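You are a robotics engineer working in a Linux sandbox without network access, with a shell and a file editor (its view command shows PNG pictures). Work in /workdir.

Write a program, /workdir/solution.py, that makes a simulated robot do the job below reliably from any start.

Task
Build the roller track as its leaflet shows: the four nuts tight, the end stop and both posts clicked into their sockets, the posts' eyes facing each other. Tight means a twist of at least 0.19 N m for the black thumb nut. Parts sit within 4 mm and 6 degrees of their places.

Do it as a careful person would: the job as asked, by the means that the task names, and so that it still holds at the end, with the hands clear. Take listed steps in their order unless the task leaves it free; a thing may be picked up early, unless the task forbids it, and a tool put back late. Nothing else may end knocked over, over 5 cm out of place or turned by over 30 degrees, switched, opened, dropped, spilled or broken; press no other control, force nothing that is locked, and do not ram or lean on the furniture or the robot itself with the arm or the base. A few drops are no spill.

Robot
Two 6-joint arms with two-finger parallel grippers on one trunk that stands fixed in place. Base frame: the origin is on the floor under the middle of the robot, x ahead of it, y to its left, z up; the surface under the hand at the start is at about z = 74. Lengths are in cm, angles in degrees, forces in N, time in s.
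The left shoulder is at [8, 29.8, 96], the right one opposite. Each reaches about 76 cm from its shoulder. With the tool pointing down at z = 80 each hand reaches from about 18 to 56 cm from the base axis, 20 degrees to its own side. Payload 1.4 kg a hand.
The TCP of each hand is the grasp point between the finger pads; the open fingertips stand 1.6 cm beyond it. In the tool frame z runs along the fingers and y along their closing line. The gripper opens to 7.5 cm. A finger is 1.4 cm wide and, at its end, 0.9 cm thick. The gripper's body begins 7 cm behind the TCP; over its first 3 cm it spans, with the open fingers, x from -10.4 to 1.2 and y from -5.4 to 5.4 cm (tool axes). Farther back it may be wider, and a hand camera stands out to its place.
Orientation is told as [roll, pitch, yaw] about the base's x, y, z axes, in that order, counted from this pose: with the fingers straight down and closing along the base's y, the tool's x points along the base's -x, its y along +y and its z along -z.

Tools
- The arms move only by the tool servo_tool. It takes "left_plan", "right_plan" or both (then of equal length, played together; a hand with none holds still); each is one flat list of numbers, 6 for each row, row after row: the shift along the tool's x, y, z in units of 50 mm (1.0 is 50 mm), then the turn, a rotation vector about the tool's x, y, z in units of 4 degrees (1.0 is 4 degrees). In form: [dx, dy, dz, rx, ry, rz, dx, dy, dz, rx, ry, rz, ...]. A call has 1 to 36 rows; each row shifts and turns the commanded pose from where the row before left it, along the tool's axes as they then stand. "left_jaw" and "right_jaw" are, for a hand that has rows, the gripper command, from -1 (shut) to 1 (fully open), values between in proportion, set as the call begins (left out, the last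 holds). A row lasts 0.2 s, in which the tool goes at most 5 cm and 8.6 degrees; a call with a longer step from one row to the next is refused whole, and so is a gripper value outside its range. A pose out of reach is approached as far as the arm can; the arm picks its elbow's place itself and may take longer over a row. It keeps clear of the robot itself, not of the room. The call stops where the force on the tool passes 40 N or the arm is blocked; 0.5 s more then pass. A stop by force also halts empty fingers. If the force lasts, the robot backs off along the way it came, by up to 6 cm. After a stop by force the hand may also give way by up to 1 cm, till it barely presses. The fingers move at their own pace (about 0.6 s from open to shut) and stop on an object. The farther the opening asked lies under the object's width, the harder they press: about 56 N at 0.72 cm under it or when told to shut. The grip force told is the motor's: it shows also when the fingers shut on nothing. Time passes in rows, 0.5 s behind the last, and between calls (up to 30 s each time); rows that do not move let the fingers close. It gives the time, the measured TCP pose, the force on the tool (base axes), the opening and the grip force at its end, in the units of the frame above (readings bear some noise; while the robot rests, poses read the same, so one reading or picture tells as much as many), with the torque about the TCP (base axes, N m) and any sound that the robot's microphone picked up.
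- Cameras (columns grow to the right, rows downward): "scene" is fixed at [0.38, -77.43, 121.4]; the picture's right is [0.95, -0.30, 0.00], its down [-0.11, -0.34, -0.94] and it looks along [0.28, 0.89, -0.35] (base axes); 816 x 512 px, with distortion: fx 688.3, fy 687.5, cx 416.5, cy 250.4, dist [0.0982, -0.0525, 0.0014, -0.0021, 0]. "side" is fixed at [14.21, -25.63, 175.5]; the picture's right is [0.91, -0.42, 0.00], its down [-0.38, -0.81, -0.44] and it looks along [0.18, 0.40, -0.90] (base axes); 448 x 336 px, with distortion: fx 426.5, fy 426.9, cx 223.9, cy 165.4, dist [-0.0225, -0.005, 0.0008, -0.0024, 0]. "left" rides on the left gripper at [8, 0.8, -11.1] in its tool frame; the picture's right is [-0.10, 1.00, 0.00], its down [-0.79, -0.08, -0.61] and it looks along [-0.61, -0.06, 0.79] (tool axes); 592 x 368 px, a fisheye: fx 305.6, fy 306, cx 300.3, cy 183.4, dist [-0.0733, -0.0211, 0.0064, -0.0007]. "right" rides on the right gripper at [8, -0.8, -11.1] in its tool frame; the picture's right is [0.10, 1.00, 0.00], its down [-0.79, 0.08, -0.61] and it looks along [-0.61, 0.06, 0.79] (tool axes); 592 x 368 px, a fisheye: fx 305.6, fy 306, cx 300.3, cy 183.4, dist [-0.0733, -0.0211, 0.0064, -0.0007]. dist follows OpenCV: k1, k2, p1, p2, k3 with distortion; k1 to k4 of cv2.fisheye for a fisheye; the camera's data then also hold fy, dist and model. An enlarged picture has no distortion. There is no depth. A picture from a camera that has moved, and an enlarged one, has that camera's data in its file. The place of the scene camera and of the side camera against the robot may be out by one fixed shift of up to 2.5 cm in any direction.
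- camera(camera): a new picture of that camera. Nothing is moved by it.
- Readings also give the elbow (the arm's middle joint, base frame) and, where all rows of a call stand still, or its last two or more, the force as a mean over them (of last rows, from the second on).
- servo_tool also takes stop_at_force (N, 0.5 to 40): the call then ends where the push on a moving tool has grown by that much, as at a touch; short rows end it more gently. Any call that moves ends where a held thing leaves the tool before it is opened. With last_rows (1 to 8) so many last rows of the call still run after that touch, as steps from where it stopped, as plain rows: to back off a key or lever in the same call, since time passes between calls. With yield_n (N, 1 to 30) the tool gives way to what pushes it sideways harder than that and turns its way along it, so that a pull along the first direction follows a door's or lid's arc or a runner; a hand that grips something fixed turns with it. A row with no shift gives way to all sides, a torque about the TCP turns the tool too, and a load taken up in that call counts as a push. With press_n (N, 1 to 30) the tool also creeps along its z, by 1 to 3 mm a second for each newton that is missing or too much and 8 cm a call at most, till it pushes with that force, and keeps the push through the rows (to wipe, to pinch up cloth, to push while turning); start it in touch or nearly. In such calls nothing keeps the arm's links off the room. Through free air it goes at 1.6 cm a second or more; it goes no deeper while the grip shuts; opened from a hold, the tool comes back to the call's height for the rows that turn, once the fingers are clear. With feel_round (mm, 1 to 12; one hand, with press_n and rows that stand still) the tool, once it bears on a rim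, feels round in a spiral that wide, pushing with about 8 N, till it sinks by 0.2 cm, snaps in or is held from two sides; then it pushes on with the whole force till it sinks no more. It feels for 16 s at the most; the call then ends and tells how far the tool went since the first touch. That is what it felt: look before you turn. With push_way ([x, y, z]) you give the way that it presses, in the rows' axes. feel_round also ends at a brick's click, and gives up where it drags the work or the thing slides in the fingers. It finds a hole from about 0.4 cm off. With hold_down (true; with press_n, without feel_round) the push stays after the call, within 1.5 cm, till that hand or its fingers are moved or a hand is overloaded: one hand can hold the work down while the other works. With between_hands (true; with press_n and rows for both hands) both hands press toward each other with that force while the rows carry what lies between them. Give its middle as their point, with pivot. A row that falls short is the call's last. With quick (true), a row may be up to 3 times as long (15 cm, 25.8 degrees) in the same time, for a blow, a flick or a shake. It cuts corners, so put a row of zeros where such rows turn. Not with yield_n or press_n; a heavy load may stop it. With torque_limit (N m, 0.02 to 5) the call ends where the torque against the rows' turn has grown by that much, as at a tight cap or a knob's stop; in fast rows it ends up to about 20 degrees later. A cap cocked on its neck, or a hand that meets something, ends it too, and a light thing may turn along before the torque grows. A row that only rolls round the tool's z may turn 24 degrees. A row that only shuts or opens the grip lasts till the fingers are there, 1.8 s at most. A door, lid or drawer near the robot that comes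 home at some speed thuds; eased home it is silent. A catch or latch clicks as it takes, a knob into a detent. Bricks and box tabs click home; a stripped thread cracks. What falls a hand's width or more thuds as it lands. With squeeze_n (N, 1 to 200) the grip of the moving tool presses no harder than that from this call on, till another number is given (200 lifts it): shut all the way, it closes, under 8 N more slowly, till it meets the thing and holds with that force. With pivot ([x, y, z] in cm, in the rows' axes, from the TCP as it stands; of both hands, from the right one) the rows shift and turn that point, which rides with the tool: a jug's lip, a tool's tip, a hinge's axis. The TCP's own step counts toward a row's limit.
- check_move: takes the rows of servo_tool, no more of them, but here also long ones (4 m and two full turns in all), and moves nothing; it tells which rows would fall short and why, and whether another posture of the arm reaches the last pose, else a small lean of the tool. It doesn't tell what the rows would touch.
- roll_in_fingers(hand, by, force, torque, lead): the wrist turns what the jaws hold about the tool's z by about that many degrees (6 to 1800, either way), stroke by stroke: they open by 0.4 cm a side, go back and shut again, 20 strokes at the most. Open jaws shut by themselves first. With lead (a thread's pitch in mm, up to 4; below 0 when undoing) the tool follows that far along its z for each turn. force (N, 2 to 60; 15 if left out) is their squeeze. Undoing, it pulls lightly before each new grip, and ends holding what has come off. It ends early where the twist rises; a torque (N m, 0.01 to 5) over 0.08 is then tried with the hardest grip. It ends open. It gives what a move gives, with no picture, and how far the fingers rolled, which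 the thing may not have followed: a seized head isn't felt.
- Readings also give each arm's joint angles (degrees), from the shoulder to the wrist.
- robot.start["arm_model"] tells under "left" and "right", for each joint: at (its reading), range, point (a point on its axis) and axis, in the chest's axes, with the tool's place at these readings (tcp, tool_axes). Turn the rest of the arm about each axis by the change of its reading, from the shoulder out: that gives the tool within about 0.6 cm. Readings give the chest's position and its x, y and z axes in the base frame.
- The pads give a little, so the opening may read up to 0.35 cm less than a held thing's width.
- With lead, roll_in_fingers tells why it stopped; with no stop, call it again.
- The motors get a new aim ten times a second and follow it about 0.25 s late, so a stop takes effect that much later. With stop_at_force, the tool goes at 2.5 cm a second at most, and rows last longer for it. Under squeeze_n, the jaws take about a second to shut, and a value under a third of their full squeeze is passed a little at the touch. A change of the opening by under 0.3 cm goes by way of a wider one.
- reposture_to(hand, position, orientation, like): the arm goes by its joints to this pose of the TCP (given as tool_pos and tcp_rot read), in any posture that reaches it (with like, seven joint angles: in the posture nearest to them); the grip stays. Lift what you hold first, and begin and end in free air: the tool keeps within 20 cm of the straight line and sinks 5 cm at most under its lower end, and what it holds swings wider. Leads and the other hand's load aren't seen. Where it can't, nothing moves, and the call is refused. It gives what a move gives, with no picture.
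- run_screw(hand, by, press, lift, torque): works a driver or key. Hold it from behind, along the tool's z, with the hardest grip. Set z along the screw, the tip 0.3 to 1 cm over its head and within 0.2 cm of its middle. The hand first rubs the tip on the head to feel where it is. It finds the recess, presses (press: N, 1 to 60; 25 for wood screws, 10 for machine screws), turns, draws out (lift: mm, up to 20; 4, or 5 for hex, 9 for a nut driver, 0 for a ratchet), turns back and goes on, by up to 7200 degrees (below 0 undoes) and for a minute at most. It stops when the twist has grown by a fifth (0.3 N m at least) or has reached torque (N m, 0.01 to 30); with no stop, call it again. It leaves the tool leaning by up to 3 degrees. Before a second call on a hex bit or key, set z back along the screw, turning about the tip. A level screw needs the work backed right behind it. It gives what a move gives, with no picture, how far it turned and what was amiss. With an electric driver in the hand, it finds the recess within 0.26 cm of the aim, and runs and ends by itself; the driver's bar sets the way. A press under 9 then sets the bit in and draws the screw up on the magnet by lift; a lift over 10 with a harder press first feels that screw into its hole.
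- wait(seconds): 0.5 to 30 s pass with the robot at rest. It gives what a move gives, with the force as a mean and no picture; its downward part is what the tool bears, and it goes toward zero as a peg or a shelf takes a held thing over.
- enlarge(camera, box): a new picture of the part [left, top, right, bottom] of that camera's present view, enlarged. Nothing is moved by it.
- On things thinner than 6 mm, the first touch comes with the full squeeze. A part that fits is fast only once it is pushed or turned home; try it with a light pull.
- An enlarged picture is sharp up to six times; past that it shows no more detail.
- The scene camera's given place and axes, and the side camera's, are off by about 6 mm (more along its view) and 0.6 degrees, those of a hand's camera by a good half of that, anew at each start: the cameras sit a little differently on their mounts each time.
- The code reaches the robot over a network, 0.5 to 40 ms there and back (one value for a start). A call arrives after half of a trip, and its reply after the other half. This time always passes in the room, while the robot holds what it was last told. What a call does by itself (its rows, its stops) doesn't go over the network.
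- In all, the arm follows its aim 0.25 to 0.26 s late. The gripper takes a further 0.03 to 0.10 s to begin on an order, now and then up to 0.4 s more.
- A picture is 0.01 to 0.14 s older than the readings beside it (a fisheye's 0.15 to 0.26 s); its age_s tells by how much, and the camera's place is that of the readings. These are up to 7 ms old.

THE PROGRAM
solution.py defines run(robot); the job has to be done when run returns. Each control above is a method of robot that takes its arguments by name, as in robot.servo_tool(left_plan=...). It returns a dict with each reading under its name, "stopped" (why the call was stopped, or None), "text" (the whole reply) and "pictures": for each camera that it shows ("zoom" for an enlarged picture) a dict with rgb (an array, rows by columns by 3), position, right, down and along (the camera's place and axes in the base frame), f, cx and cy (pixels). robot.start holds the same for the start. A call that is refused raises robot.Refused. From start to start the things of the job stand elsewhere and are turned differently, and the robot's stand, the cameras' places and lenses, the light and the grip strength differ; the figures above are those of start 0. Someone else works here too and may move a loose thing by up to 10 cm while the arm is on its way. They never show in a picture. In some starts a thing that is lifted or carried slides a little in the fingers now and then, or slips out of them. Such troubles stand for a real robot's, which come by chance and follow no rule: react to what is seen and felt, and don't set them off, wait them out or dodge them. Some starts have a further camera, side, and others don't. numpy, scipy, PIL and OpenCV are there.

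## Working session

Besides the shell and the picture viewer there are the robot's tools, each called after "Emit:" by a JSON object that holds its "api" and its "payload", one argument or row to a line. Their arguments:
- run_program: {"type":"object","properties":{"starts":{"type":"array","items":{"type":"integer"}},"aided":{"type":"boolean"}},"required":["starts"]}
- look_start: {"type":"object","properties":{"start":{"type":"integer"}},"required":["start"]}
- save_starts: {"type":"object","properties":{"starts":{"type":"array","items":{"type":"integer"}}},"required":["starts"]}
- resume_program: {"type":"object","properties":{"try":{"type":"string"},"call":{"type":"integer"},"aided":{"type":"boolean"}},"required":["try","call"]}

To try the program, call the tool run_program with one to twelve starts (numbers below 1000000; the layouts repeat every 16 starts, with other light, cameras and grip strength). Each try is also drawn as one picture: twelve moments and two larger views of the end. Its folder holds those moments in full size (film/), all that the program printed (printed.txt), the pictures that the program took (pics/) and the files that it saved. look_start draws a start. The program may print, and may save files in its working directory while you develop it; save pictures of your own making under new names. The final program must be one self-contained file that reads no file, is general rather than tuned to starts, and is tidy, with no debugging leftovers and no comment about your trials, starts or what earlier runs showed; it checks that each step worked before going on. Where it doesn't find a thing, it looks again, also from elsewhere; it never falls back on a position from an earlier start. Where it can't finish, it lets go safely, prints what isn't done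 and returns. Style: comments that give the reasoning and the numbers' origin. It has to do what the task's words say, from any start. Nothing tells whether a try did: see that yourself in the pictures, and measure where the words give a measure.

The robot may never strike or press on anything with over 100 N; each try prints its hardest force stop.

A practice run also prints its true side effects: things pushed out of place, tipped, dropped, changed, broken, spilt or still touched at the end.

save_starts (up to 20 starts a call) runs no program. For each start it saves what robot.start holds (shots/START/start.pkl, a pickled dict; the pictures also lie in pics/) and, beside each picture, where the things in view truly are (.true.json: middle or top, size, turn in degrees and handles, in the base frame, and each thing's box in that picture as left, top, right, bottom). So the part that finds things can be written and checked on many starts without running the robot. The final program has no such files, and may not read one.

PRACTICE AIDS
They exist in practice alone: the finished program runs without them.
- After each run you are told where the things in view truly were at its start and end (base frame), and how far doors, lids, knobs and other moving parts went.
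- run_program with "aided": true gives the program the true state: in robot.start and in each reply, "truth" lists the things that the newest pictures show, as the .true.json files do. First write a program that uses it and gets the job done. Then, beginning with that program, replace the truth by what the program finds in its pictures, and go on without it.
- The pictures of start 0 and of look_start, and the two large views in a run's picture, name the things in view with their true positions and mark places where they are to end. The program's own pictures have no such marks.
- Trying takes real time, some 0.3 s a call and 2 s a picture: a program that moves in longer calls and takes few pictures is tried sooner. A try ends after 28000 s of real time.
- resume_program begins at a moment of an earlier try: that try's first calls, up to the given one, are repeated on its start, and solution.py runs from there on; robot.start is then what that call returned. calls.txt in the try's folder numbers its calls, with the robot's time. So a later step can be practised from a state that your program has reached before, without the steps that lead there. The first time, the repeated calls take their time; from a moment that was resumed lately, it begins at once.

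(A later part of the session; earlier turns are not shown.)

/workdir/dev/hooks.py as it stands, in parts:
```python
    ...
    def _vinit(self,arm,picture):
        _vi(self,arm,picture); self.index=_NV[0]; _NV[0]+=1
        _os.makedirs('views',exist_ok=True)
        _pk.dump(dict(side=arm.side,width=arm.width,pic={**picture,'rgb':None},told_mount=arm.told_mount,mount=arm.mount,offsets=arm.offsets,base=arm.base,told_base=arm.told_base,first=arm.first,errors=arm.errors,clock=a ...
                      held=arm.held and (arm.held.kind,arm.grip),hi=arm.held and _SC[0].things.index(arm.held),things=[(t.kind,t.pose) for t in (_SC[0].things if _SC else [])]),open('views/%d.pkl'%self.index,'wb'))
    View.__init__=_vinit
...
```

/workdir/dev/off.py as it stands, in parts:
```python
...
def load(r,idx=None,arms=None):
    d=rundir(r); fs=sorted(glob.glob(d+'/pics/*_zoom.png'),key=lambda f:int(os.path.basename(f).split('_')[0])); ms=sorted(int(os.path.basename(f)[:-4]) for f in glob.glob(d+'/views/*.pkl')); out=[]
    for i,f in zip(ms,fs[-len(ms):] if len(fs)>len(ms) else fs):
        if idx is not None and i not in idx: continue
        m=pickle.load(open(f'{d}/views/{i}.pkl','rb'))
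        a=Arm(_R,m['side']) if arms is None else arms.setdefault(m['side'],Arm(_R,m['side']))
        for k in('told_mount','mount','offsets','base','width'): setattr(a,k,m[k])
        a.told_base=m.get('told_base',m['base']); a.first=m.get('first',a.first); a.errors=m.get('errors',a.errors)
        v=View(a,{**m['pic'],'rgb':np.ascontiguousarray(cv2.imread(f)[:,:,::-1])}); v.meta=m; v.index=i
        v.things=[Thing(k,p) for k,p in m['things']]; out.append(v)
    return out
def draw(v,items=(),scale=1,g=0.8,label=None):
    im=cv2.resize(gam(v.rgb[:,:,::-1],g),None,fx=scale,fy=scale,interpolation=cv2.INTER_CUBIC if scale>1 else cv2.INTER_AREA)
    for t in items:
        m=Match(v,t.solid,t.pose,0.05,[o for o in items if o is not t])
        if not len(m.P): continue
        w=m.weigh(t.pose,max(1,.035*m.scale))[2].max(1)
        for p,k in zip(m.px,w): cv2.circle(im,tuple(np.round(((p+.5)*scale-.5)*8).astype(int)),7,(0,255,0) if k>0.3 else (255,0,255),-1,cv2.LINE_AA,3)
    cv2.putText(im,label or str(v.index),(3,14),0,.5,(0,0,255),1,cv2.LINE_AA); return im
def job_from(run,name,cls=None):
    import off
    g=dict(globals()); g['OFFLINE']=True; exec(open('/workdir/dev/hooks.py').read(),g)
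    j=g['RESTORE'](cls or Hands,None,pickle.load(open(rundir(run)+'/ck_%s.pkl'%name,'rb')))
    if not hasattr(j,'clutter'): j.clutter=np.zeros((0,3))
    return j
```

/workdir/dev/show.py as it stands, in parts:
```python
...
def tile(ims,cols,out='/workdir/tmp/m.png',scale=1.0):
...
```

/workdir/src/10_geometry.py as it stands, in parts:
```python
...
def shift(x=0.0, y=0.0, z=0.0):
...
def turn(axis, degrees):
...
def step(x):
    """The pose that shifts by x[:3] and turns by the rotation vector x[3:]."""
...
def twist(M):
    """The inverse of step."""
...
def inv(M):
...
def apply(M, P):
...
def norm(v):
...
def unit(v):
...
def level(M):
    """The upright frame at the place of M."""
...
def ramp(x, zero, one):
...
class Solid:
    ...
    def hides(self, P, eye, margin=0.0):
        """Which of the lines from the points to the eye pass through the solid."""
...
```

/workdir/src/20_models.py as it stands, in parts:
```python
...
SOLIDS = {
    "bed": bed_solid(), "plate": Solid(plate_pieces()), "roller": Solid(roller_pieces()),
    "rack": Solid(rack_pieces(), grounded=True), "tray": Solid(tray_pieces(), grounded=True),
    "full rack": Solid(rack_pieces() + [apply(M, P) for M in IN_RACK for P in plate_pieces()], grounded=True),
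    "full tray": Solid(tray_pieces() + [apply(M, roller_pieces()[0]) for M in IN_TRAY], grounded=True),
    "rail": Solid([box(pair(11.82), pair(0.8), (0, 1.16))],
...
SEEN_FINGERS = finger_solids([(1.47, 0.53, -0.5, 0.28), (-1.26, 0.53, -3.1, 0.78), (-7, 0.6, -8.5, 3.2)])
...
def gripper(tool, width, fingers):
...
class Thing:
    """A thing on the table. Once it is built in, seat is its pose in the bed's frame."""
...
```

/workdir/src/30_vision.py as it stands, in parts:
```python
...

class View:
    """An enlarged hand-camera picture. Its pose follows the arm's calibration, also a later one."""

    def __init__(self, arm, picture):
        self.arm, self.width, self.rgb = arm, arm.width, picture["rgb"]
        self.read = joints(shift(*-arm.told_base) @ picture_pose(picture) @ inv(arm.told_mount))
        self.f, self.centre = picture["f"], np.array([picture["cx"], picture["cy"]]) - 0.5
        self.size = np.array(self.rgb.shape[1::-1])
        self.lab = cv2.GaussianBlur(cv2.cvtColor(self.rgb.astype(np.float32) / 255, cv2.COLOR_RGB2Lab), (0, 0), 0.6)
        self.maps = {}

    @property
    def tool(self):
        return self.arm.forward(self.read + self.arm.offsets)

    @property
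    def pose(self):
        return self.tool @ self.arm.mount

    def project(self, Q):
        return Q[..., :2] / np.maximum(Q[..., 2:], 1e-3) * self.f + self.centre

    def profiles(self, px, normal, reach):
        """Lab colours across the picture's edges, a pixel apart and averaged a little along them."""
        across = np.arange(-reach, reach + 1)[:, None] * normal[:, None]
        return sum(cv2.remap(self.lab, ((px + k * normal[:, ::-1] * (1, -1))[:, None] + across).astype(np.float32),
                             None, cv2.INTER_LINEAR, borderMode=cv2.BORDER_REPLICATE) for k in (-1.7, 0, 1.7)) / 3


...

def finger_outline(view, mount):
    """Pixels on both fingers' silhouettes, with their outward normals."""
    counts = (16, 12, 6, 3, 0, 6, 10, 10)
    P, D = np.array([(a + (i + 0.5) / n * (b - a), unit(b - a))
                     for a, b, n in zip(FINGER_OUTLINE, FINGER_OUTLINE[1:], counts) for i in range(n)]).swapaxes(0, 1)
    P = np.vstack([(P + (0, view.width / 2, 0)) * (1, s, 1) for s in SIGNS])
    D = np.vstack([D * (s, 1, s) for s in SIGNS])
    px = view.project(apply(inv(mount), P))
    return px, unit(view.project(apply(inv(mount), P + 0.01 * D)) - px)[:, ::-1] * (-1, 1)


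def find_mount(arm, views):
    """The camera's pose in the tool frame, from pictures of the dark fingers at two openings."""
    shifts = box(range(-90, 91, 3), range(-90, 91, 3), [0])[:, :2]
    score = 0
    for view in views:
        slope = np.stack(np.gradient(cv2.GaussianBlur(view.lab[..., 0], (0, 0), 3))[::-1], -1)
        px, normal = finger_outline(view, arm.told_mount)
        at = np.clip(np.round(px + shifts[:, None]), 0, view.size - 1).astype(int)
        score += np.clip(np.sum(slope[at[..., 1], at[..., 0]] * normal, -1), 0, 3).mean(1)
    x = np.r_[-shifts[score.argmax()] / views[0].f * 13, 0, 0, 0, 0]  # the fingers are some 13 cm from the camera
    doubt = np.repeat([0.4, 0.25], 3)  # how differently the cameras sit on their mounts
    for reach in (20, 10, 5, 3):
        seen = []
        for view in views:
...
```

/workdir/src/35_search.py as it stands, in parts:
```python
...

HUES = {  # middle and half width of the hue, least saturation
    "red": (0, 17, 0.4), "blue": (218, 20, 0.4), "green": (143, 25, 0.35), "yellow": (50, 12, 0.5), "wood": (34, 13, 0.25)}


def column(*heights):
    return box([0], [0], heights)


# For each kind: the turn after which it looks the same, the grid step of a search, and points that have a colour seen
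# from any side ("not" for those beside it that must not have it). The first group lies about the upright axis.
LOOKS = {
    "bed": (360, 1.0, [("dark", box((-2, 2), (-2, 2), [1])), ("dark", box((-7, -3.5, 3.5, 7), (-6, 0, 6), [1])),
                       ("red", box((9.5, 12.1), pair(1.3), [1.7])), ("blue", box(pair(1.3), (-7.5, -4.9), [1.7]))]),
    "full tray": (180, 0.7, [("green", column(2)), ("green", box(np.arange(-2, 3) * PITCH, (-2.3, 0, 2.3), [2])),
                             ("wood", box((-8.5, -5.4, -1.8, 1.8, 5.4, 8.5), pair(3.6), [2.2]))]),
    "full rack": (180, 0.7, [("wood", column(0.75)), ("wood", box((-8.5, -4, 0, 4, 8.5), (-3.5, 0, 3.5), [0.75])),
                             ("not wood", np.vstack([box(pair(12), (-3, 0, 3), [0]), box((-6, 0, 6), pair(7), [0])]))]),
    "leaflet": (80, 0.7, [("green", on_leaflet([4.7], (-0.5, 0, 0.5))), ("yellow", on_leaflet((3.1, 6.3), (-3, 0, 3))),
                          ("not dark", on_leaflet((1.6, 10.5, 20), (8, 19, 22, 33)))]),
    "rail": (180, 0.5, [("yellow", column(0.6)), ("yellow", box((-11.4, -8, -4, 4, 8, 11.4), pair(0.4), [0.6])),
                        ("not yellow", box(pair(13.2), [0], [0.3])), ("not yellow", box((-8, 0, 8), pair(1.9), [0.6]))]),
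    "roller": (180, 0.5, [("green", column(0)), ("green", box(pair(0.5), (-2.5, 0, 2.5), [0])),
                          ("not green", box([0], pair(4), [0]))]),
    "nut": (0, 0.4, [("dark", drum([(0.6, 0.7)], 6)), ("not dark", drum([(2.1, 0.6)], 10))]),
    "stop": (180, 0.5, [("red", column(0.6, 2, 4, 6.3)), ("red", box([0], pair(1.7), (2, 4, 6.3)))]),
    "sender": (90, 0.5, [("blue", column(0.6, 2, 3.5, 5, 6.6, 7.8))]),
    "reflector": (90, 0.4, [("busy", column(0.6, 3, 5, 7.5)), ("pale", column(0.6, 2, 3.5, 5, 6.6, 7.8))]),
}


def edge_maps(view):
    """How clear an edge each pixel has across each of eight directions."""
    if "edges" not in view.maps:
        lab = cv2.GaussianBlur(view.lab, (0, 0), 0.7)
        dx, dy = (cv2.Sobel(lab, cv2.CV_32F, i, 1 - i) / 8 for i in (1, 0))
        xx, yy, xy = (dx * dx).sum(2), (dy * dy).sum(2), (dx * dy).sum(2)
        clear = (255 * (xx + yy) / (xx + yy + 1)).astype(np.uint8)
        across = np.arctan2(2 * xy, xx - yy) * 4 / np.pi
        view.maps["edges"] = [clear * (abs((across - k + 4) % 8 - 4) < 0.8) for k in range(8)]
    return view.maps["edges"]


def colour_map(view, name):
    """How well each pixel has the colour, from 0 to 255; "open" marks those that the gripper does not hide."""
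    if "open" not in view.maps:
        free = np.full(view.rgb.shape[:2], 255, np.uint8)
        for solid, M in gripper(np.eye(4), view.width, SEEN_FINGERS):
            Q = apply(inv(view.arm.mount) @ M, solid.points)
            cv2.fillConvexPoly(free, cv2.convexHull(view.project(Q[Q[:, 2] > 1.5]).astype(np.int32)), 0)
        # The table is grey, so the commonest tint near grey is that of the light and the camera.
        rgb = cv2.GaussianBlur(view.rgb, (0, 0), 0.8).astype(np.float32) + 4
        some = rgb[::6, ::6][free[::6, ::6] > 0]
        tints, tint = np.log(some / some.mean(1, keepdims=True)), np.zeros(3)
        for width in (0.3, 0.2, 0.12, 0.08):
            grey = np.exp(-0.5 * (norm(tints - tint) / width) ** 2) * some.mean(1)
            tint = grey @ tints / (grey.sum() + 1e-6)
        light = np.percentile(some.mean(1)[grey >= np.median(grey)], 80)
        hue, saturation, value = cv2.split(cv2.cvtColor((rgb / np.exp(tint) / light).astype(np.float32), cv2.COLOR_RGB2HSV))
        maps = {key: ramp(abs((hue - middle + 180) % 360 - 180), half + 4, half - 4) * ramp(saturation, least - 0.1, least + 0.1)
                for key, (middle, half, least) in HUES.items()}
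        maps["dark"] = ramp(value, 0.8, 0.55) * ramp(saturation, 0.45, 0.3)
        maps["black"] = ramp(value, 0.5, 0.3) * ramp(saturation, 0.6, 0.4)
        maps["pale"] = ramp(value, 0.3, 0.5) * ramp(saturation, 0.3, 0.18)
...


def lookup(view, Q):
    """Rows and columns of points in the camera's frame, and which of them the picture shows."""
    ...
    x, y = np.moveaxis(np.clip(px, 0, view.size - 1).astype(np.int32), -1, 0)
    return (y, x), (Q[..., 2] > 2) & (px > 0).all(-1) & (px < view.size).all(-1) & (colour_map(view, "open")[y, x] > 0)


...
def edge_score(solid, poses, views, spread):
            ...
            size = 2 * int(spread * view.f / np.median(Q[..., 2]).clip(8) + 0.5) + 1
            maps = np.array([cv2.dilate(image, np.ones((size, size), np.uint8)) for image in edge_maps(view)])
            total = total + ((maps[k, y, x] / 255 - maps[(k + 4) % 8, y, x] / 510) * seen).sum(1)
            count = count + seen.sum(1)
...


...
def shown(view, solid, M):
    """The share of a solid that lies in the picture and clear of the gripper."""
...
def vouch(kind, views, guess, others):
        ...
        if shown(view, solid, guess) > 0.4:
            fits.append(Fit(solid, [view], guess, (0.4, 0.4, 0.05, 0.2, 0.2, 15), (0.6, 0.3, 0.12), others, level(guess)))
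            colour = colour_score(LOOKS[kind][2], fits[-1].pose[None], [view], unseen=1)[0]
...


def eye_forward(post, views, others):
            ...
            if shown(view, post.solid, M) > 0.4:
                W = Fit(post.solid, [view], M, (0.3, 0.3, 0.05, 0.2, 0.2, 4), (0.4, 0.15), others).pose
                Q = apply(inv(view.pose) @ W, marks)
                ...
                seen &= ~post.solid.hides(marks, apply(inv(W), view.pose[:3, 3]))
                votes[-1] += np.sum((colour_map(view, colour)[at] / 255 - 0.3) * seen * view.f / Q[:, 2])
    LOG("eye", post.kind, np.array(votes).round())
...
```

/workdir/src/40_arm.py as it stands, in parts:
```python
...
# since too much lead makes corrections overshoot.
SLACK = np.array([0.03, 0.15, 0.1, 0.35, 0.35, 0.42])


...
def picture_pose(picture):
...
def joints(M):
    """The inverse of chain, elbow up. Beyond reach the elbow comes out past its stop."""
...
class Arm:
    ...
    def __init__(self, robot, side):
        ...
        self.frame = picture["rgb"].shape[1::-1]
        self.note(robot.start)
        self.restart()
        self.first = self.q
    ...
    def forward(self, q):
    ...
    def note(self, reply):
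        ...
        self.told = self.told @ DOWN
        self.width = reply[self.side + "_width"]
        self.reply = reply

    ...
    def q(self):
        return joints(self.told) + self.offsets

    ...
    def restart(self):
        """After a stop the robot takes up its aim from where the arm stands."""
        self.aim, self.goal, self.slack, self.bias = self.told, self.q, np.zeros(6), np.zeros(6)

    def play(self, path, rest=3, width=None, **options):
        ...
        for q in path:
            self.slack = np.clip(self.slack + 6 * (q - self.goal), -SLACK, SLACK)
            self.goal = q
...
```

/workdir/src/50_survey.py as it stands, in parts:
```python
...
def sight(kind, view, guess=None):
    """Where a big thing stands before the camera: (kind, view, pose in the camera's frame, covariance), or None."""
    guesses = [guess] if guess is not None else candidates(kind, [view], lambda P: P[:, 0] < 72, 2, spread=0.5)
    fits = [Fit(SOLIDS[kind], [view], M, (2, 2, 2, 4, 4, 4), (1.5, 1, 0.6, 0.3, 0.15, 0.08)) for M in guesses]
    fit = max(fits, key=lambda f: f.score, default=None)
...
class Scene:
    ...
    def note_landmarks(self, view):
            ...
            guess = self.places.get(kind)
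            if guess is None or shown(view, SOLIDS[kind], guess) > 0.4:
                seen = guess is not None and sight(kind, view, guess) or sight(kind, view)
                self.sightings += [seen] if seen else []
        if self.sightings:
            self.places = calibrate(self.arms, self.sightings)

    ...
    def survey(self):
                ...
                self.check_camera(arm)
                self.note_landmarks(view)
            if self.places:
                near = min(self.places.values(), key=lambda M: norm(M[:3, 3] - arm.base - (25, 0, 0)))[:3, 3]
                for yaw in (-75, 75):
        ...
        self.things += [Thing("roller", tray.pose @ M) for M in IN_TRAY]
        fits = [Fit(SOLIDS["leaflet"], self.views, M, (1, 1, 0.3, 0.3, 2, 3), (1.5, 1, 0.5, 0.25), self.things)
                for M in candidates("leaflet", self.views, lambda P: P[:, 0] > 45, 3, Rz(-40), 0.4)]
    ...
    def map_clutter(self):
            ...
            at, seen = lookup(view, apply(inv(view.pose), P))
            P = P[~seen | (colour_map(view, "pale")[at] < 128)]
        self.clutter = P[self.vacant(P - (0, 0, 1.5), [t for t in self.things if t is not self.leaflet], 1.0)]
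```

```bash
cd /workdir; python3 - <<'E'
p='src/30_vision.py'; s=open(p).read()
old=s[s.index('class View:'):s.index('def finger_outline')]
new='''HUES = {  # middle and half width of the hue, least saturation
    "red": (0, 17, 0.4), "blue": (218, 20, 0.4), "green": (143, 25, 0.35), "yellow": (50, 12, 0.5), "wood": (34, 13, 0.25)}
PAINT = {"roller": "green", "rail": "yellow", "stop": "red", "sender": "blue"}


class View:
    """An enlarged hand-camera picture. Its pose follows the arm's calibration, also a later one."""

    def __init__(self, arm, picture):
        self.arm, self.width, self.rgb = arm, arm.width, picture["rgb"]
        self.read = joints(shift(*-arm.told_base) @ picture_pose(picture) @ inv(arm.told_mount)) + arm.lash
        self.f, self.centre = picture["f"], np.array([picture["cx"], picture["cy"]]) - 0.5
        self.size = np.array(self.rgb.shape[1::-1])
        lab = cv2.GaussianBlur(cv2.cvtColor(self.rgb.astype(np.float32) / 255, cv2.COLOR_RGB2Lab), (0, 0), 0.6)
        self.lab = (100 * lab).astype(np.int16)  # whole hundredths take half the memory
        self.maps = {}

    @property
    def tool(self):
        return self.arm.forward(self.read + self.arm.offsets)

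    @property
    def pose(self):
        return self.tool @ self.arm.mount

    def project(self, Q):
        return Q[..., :2] / np.maximum(Q[..., 2:], 1e-3) * self.f + self.centre

    def profiles(self, px, normal, reach):
        """Lab colours across the picture's edges, a pixel apart and averaged a little along them."""
        across = np.arange(-reach, reach + 1)[:, None] * normal[:, None]
        return sum(sample(self.lab, (px + k * normal[:, ::-1] * (1, -1))[:, None] + across) / 300 for k in (-1.7, 0, 1.7))

    def colour(self, name):
        """How well each pixel has the colour, from 0 to 255; "open" marks those that the gripper does not hide."""
        if "open" not in self.maps:
            self.sort_colours()
        if name == "busy" and name not in self.maps:
            reach = int(self.f / 25) | 1  # the width of a post's stem, seen from afar
            self.maps[name] = cv2.dilate(self.edges()[0], np.ones((reach, reach), np.uint8))
        return 255 - self.maps[name[4:]] if name.startswith("not ") else self.maps[name]

    def sort_colours(self):
        free = np.full(self.rgb.shape[:2], 255, np.uint8)
        for solid, M in gripper(np.eye(4), self.width, SEEN_FINGERS):
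            Q = apply(inv(self.arm.mount) @ M, solid.points)
            cv2.fillConvexPoly(free, cv2.convexHull(self.project(Q[Q[:, 2] > 1.5]).astype(np.int32)), 0)
        rgb = cv2.GaussianBlur(self.rgb, (0, 0), 0.8).astype(np.float32) + 4
        self.white = self.arm.white
        if self.white is None:
            # The table is grey, so in a wide view the commonest tint near grey is that of the light and the camera.
            some = rgb[::6, ::6][free[::6, ::6] > 0]
            tints, tint = np.log(some / some.mean(1, keepdims=True)), np.zeros(3)
            for width in (0.3, 0.2, 0.12, 0.08):
                grey = np.exp(-0.5 * (norm(tints - tint) / width) ** 2) * some.mean(1)
                tint = grey @ tints / (grey.sum() + 1e-6)
            self.white = np.exp(tint) * np.percentile(some.mean(1)[grey >= np.median(grey)], 80)
        hue, saturation, value = cv2.split(cv2.cvtColor((rgb / self.white).astype(np.float32), cv2.COLOR_RGB2HSV))
        maps = {key: ramp(abs((hue - middle + 180) % 360 - 180), half + 4, half - 4) * ramp(saturation, least - 0.1, least + 0.1)
                for key, (middle, half, least) in HUES.items()}
        maps["dark"] = ramp(value, 0.8, 0.55) * ramp(saturation, 0.45, 0.3)
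        maps["black"] = ramp(value, 0.5, 0.3) * ramp(saturation, 0.6, 0.4)
        maps["pale"] = ramp(value, 0.3, 0.5) * ramp(saturation, 0.3, 0.18)
        self.maps.update({key: (255 * m).astype(np.uint8) for key, m in maps.items()}, open=free)

    def edges(self):
        """How clear an edge each pixel has, and across which direction, in steps of 1/256 of a half turn."""
        if "edges" not in self.maps:
            lab = cv2.GaussianBlur(self.lab.astype(np.float32) / 100, (0, 0), 0.7)
            dx, dy = (cv2.Sobel(lab, cv2.CV_32F, i, 1 - i) / 8 for i in (1, 0))
            xx, yy, xy = (dx * dx).sum(2), (dy * dy).sum(2), (dx * dy).sum(2)
            self.maps["edges"] = ((255 * (xx + yy) / (xx + yy + 1)).astype(np.uint8),
                                  (np.arctan2(2 * xy, xx - yy) * 128 / np.pi % 256).astype(np.uint8))
        return self.maps["edges"]


def sample(image, px):
    return cv2.remap(image, px.astype(np.float32), None, cv2.INTER_LINEAR, borderMode=cv2.BORDER_REPLICATE)


def outline(view, thing, others, spacing):
    """Points on the edges that the view shows of a thing: their places, directions and, on its silhouette, ways out."""
    camera, M = view.pose, thing.pose
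    N = inv(camera) @ M
    eye, E = inv(N)[:3, 3], thing.solid.edges
    front = np.einsum("ek,efk->fe", eye - E[:, 0], E[:, 2:]) > 0
    rim = front[0] ^ front[1]
    drawn = rim | thing.solid.sharp & front[0]
    E, rim = E[drawn], rim[drawn]
    ends = apply(N, E[:, :2])
    ends[..., 2] = np.maximum(ends[..., 2], 2)
    length = np.minimum(norm(view.project(ends[:, 0]) - view.project(ends[:, 1])), 3000)
    count = np.diff(np.r_[0, np.round(np.cumsum(length) / spacing)]).astype(int)
    e = np.repeat(np.arange(len(E)), count)
    t = (np.arange(len(e)) - np.repeat(np.cumsum(count) - count, count) + 0.5) / count[e]
    P = E[e, 0] + t[:, None] * (E[e, 1] - E[e, 0])
    Q = apply(N, P)
    px = view.project(Q)
    ok = (Q[:, 2] > 2) & (px > 3).all(1) & (px < view.size - 4).all(1)
    P, e = P[ok], e[ok]
    blockers = [(thing.solid, M, 0)] + [(s, W, 0.1) for s, W in gripper(view.tool, view.width, SEEN_FINGERS)]
    for other, W, margin in blockers + [(t.solid, t.pose, 0.04) for t in others if t is not thing]:
        A, source = apply(inv(W) @ M, P + 0.02 * (E[e, 2] + E[e, 3])), apply(inv(W), camera[:3, 3])
        near = np.flatnonzero(norm(np.cross(unit(A - source), other.middle - source)) < other.radius + 0.2)
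        if len(near):
            gone = near[other.hides(A[near], source, margin)]
            P, e = np.delete(P, gone, 0), np.delete(e, gone)
    R = M[:3, :3].T
    return apply(M, P), unit(E[e, 1] - E[e, 0]) @ R, (E[e, 2] + E[e, 3]) * rim[e, None] @ R


class Match:
    """The four strongest picture edges beside each point of some things' outlines, up to reach cm away."""

    def __init__(self, view, things, reach, others):
        self.view, self.from_base = view, inv(view.pose)
        outlines = [outline(view, thing, [*things, *others], 5 if reach < 0.3 else 9) for thing in things]
        self.P, along, out = map(np.vstack, zip(*outlines))
        if not len(self.P):
            return
        Q = apply(self.from_base, self.P)
        self.px = view.project(Q)
        self.normal = unit(view.project(apply(self.from_base, self.P + 0.01 * along)) - self.px)[:, ::-1] * (1, -1)
        self.scale = view.f / np.median(Q[:, 2])
        self.reach = np.clip(reach * self.scale, 2.5, 40)
        r = int(np.ceil(self.reach))
        colours = view.profiles(self.px, self.normal, r + 2)
        slope = norm(colours[:, 2:] - colours[:, :-2]) / 2
        a, b, c = slope[:, :-2], slope[:, 1:-1], slope[:, 2:]
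        peaks = np.where((b > a) & (b >= c), b, 0)
        best = np.argsort(-peaks, axis=1)[:, :4]
        fraction = np.clip((a - c) / np.minimum(2 * (a - 2 * b + c), -1e-6), -0.5, 0.5)
        self.offset = best - r + np.take_along_axis(fraction, best, 1)
        peaks = np.take_along_axis(peaks, best, 1)
        # One Lab unit a pixel is about what stands out from the grain.
        self.strength = peaks ** 2 / (peaks ** 2 + 1) * np.sqrt(peaks / (peaks[:, :1] + 1e-6))
        # An edge of a painted part counts little unless it has that colour on its inner side, or on both sides.
        side = np.sum((view.project(apply(self.from_base, self.P + 0.01 * out)) - self.px) * self.normal, 1)
        inner = (0.5 + np.sign(side.round(6)) / 2)[:, None]
        kinds = np.repeat([thing.kind for thing in things], [len(P) for P, _, _ in outlines])
        for kind in set(kinds) & set(PAINT):
            before, after = (sample(view.colour(PAINT[kind]), self.px[:, None] + (self.offset + k)[..., None] *
                                    self.normal[:, None]) / 255 for k in (-3, 3))
            self.strength[kinds == kind] *= (0.3 + 0.7 * (inner * before + (1 - inner) * after))[kinds == kind]

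    def weigh(self, move, sigma):
        Q = apply(self.from_base @ move, self.P)
        miss = self.offset - np.sum((self.view.project(Q) - self.px) * self.normal, 1)[:, None]
        return Q, miss, self.strength * np.exp(-0.5 * (miss / sigma) ** 2)

    def hits(self, move):
        """How well each point lies on an edge. Edges are rounded by some 0.03 cm, which close up is over a pixel."""
        return self.weigh(move, max(1, 0.035 * self.scale))[2].max(1)

    def equations(self, move, frame, sigma):
        """Normal equations for a further step in the given frame."""
        Q, miss, w = self.weigh(move, sigma)
        total = w.sum(1)
        miss = (w * miss).sum(1) / (total + 1e-9)
        w = total / (total + 0.15) / (2 * max(sigma, 1)) ** 2  # halved, as neighbouring points err together
        N = self.from_base @ frame
        g = np.c_[self.normal, -np.sum(self.normal * Q[:, :2], 1) / Q[:, 2]] * self.view.f / Q[:, 2:] @ N[:3, :3]
        J = np.c_[g, np.radians(np.cross(apply(inv(N), Q), g))]
        return J.T @ (J * w[:, None]), J.T @ (w * miss)


class Fit:
    """Moves some things, as one, onto the edges in the views; pose is where the first of them comes to lie.

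    doubt holds the standard errors of their places in cm and degrees, along and about the axes of frame (the first
    thing's upright frame if none is given), and x a first step. score is the share of the outline that ends on edges.
    """

    def __init__(self, things, views, doubt, reaches=(0.5, 0.2, 0.08), others=(), frame=None, x=np.zeros(6)):
        frame = level(things[0].pose) if frame is None else frame
        prior, others = np.diag(1 / np.square(doubt)), [thing for thing in others if thing not in things]
        for reach in reaches:
            begun = frame @ step(x)
            moved = [Thing(thing.kind, begun @ inv(frame) @ thing.pose) for thing in things]
            matches = [m for m in (Match(view, moved, reach, others) for view in views) if len(m.P)]
            for share in np.geomspace(0.5, 0.2, 6):
                F, H, g = frame @ step(x), prior.copy(), -prior @ x
                for m in matches:
                    h, b = m.equations(F @ inv(begun), F, max(share * m.reach, 0.8))
                    H, g = H + h, g + b
                x = twist(step(x) @ step(1.3 * np.linalg.solve(H, g)))  # reweighting converges slowly, so overshoot
        self.move, self.x, self.information = frame @ step(x) @ inv(frame), x, H - prior
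        self.pose = self.move @ things[0].pose
        hits = [m.hits(frame @ step(x) @ inv(begun)) for m in matches]
        self.count = sum(map(len, hits))
        self.score = sum(h.sum() for h in hits) / (self.count + 5)


def best_fit(things, view, doubt, starts, others, frame=None, reach=0.5):
    """Tries a fit from several first steps, since parallel edges and shadows offer false ones."""
    rough = [Fit(things, [view], doubt, (reach, 0.6 * reach), others, frame, np.asarray(x, float)) for x in starts]
    rough.sort(key=lambda fit: -fit.score)
    fits = [Fit(things, [view], doubt, (0.2, 0.08), others, frame, fit.x) for fit in rough[:2]]
    return max(fits, key=lambda fit: fit.score)


'''
s=s.replace(old,new)
s=s.replace("cv2.GaussianBlur(view.lab[..., 0], (0, 0), 3)","cv2.GaussianBlur(view.lab[..., 0] / 100, (0, 0), 3)")
open(p,'w').write(s)

p='src/35_search.py'; s=open(p).read()
s=s.replace(s[s.index('HUES = {'):s.index('def column')],'')
s=s.replace(s[s.index('def edge_maps'):s.index('def lookup')],'')
s=s.replace('colour_map(view, "open")','view.colour("open")').replace('colour_map(view, name)','view.colour(name)').replace('colour_map(view, colour)','view.colour(colour)')
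s=s.replace('''            maps = np.array([cv2.dilate(image, np.ones((size, size), np.uint8)) for image in edge_maps(view)])
''','''            clear, across = view.edges()
            maps = np.array([cv2.dilate(clear * (across - np.uint8((32 * i - 25) % 256) < 51), np.ones((size, size), np.uint8))
                             for i in range(8)])
''')
s=s.replace("Fit(solid, [view], guess, (0.4, 0.4, 0.05, 0.2, 0.2, 15), (0.6, 0.3, 0.12), others, level(guess))","Fit([Thing(kind, guess)], [view], (0.4, 0.4, 0.05, 0.2, 0.2, 15), (0.6, 0.3, 0.12), others)")
s=s.replace("Fit(post.solid, [view], M, (0.3, 0.3, 0.05, 0.2, 0.2, 4), (0.4, 0.15), others)","Fit([Thing(post.kind, M)], [view], (0.3, 0.3, 0.05, 0.2, 0.2, 4), (0.4, 0.15), others)")
open(p,'w').write(s)

p='src/50_survey.py'; s=open(p).read()
s=s.replace("Fit(SOLIDS[kind], [view], M, (2, 2, 2, 4, 4, 4), (1.5, 1, 0.6, 0.3, 0.15, 0.08))","Fit([Thing(kind, M)], [view], (2, 2, 2, 4, 4, 4), (1.5, 1, 0.6, 0.3, 0.15, 0.08))")
s=s.replace('Fit(SOLIDS["leaflet"], self.views, M, (1, 1, 0.3, 0.3, 2, 3), (1.5, 1, 0.5, 0.25), self.things)','Fit([Thing("leaflet", M)], self.views, (1, 1, 0.3, 0.3, 2, 3), (1.5, 1, 0.5, 0.25), self.things)')
s=s.replace('colour_map(view, "pale")','view.colour("pale")')
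s=s.replace('''                self.note_landmarks(view)
''','''                self.note_landmarks(view)
            arm.white = np.median([view.white for view in self.views[-4:]], 0)
''')
s=s.replace('''            if guess is None or shown(view, SOLIDS[kind], guess) > 0.4:
                seen = guess is not None and sight(kind, view, guess) or sight(kind, view)
                self.sightings += [seen] if seen else []
        if self.sightings:
''','''            if guess is None or shown(view, SOLIDS[kind], guess) > 0.4:
                seen = guess is not None and sight(kind, view, guess) or sight(kind, view)
                self.sightings += [seen] if seen else []
        if self.sightings and self.sightings[-1][1] is view:
''')
open(p,'w').write(s)

p='src/40_arm.py'; s=open(p).read()
s=s.replace('''SLACK = np.array([0.03, 0.15, 0.1, 0.35, 0.35, 0.42])
''','''SLACK = np.array([0.03, 0.15, 0.06, 0.35, 0.35, 0.42])
LASH = np.array([0.13, 0.04, 0.02, 0.04, 0.07, 0.05])  # how far pictures show each link to trail its motor's reading
''')
s=s.replace('''        self.note(robot.start)
''','''        self.read, self.lash, self.white = None, np.zeros(6), None
        self.note(robot.start)
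''')
s=s.replace('''        self.width = reply[self.side + "_width"]
''','''        before, self.read = self.read, joints(self.told)
        if before is not None:
            self.lash = np.clip(self.lash + before - self.read, -LASH, LASH)
        self.width = reply[self.side + "_width"]
''')
s=s.replace("return joints(self.told) + self.offsets","return self.read + self.lash + self.offsets")
s=s.replace("self.aim, self.goal, self.slack, self.bias = self.told, self.q, np.zeros(6), np.zeros(6)","self.aim, self.goal, self.slack, self.bias = self.told, self.q, -self.lash, np.zeros(6)")
s=s.replace("np.clip(self.slack + 6 * (q - self.goal), -SLACK, SLACK)","np.clip(self.slack + 6 * (q - self.goal), -SLACK - LASH, SLACK + LASH)")
open(p,'w').write(s)

p='dev/off.py'; s=open(p).read()
s=s.replace("a.told_base=m.get(","a.lash=m.get('lash',np.zeros(6)); a.white=m.get('white'); a.told_base=m.get(")
s=s.replace("m=Match(v,t.solid,t.pose,0.05,[o for o in items if o is not t])","m=Match(v,[t],0.05,items)").replace("w=m.weigh(t.pose,max(1,.035*m.scale))[2].max(1)","w=m.hits(np.eye(4))")
open(p,'w').write(s)
p='dev/hooks.py'; s=open(p).read()
s=s.replace("errors=arm.errors,","errors=arm.errors,lash=arm.lash,white=arm.white,")
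s=s.replace("things=[(t.kind,t.pose) for t in (_SC[0].things if _SC else [])])","things=[(t.kind,t.pose) for t in (_SC[0].things if _SC else [])],seats=[t.seat for t in (_SC[0].things if _SC else [])])")
open(p,'w').write(s)
E
cd dev; cat > d17.py <<'E'
from off import *
ims=[]
grid=[(a,b,0,0,0,0) for a in(0,-.9,.9) for b in(0,-.9,.9)]
for run,idx in (('011_start27',(34,42)),('011_start16',(34,))):
  for v in load(run,idx):
    T=v.things; G=[t for t in T if t.kind in('tray','roller') and norm(t.pose[:3,3]-T[1].pose[:3,3])<9]; t0=time.time()
    f=best_fit(G,v,(.7,.7,.4,.5,.5,2),grid,T); print(f.x,f.score,f.count,time.time()-t0)
    for t in G: t.pose=f.move@t.pose
    r=min(G[1:],key=lambda t:norm(t.pose[:3,3]-v.tool[:3,3])); f=Fit([r],[v],(.1,.2,.1,.3,.1,.7),(.3,.15,.08),T); print('  ',f.x,f.score); r.pose=f.pose
    ims.append(draw(v,G,.66))
for run,idx in (('011_start27',(36,44)),('011_start16',(36,))):
  for v in load(run,idx):
    T=v.things; h=T[v.meta['hi']]; h.pose=v.tool@v.meta['held'][1]; t0=time.time()
    f=best_fit([h],v,(.3,.04,.3,.2,3,.25),[(a,0,b,0,0,0) for a in(0,-.4,.4) for b in(0,-.4,.4)],T,v.tool,.3); print(f.x,f.score,f.count,time.time()-t0); h.pose=f.pose
    ims.append(draw(v,[h],.66))
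tile(ims,3)
E
python3 d17.py
```

```text
[-0.63 -0.05  0.53 -0.1   0.8  -0.23] 0.6994958314495369 873 1.145397663116455
   [ 0.02  0.04  0.04 -0.14  0.   -0.01] 0.5363109864822592
[ 0.44 -0.19  0.58  0.09  0.66 -0.44] 0.6547874288097417 1065 0.9461266994476318
   [ 0.01  0.06  0.03 -0.24 -0.   -0.04] 0.5232670393877162
[-0.45  0.06  0.04  0.34  0.72  0.01] 0.7021146762058627 837 0.8280212879180908
   [-0.    0.01 -0.04 -0.21  0.   -0.02] 0.5832840913945179
[-0.64  0.    0.28  0.    1.77  0.19] 0.45865619865809937 207 0.2942328453063965
[-0.58  0.    0.03  0.    1.91  0.13] 0.25495222568487697 221 0.3170642852783203
[-0.11 -0.    0.4  -0.01  2.65  0.06] 0.42805746764533203 210 0.2734363079071045
```

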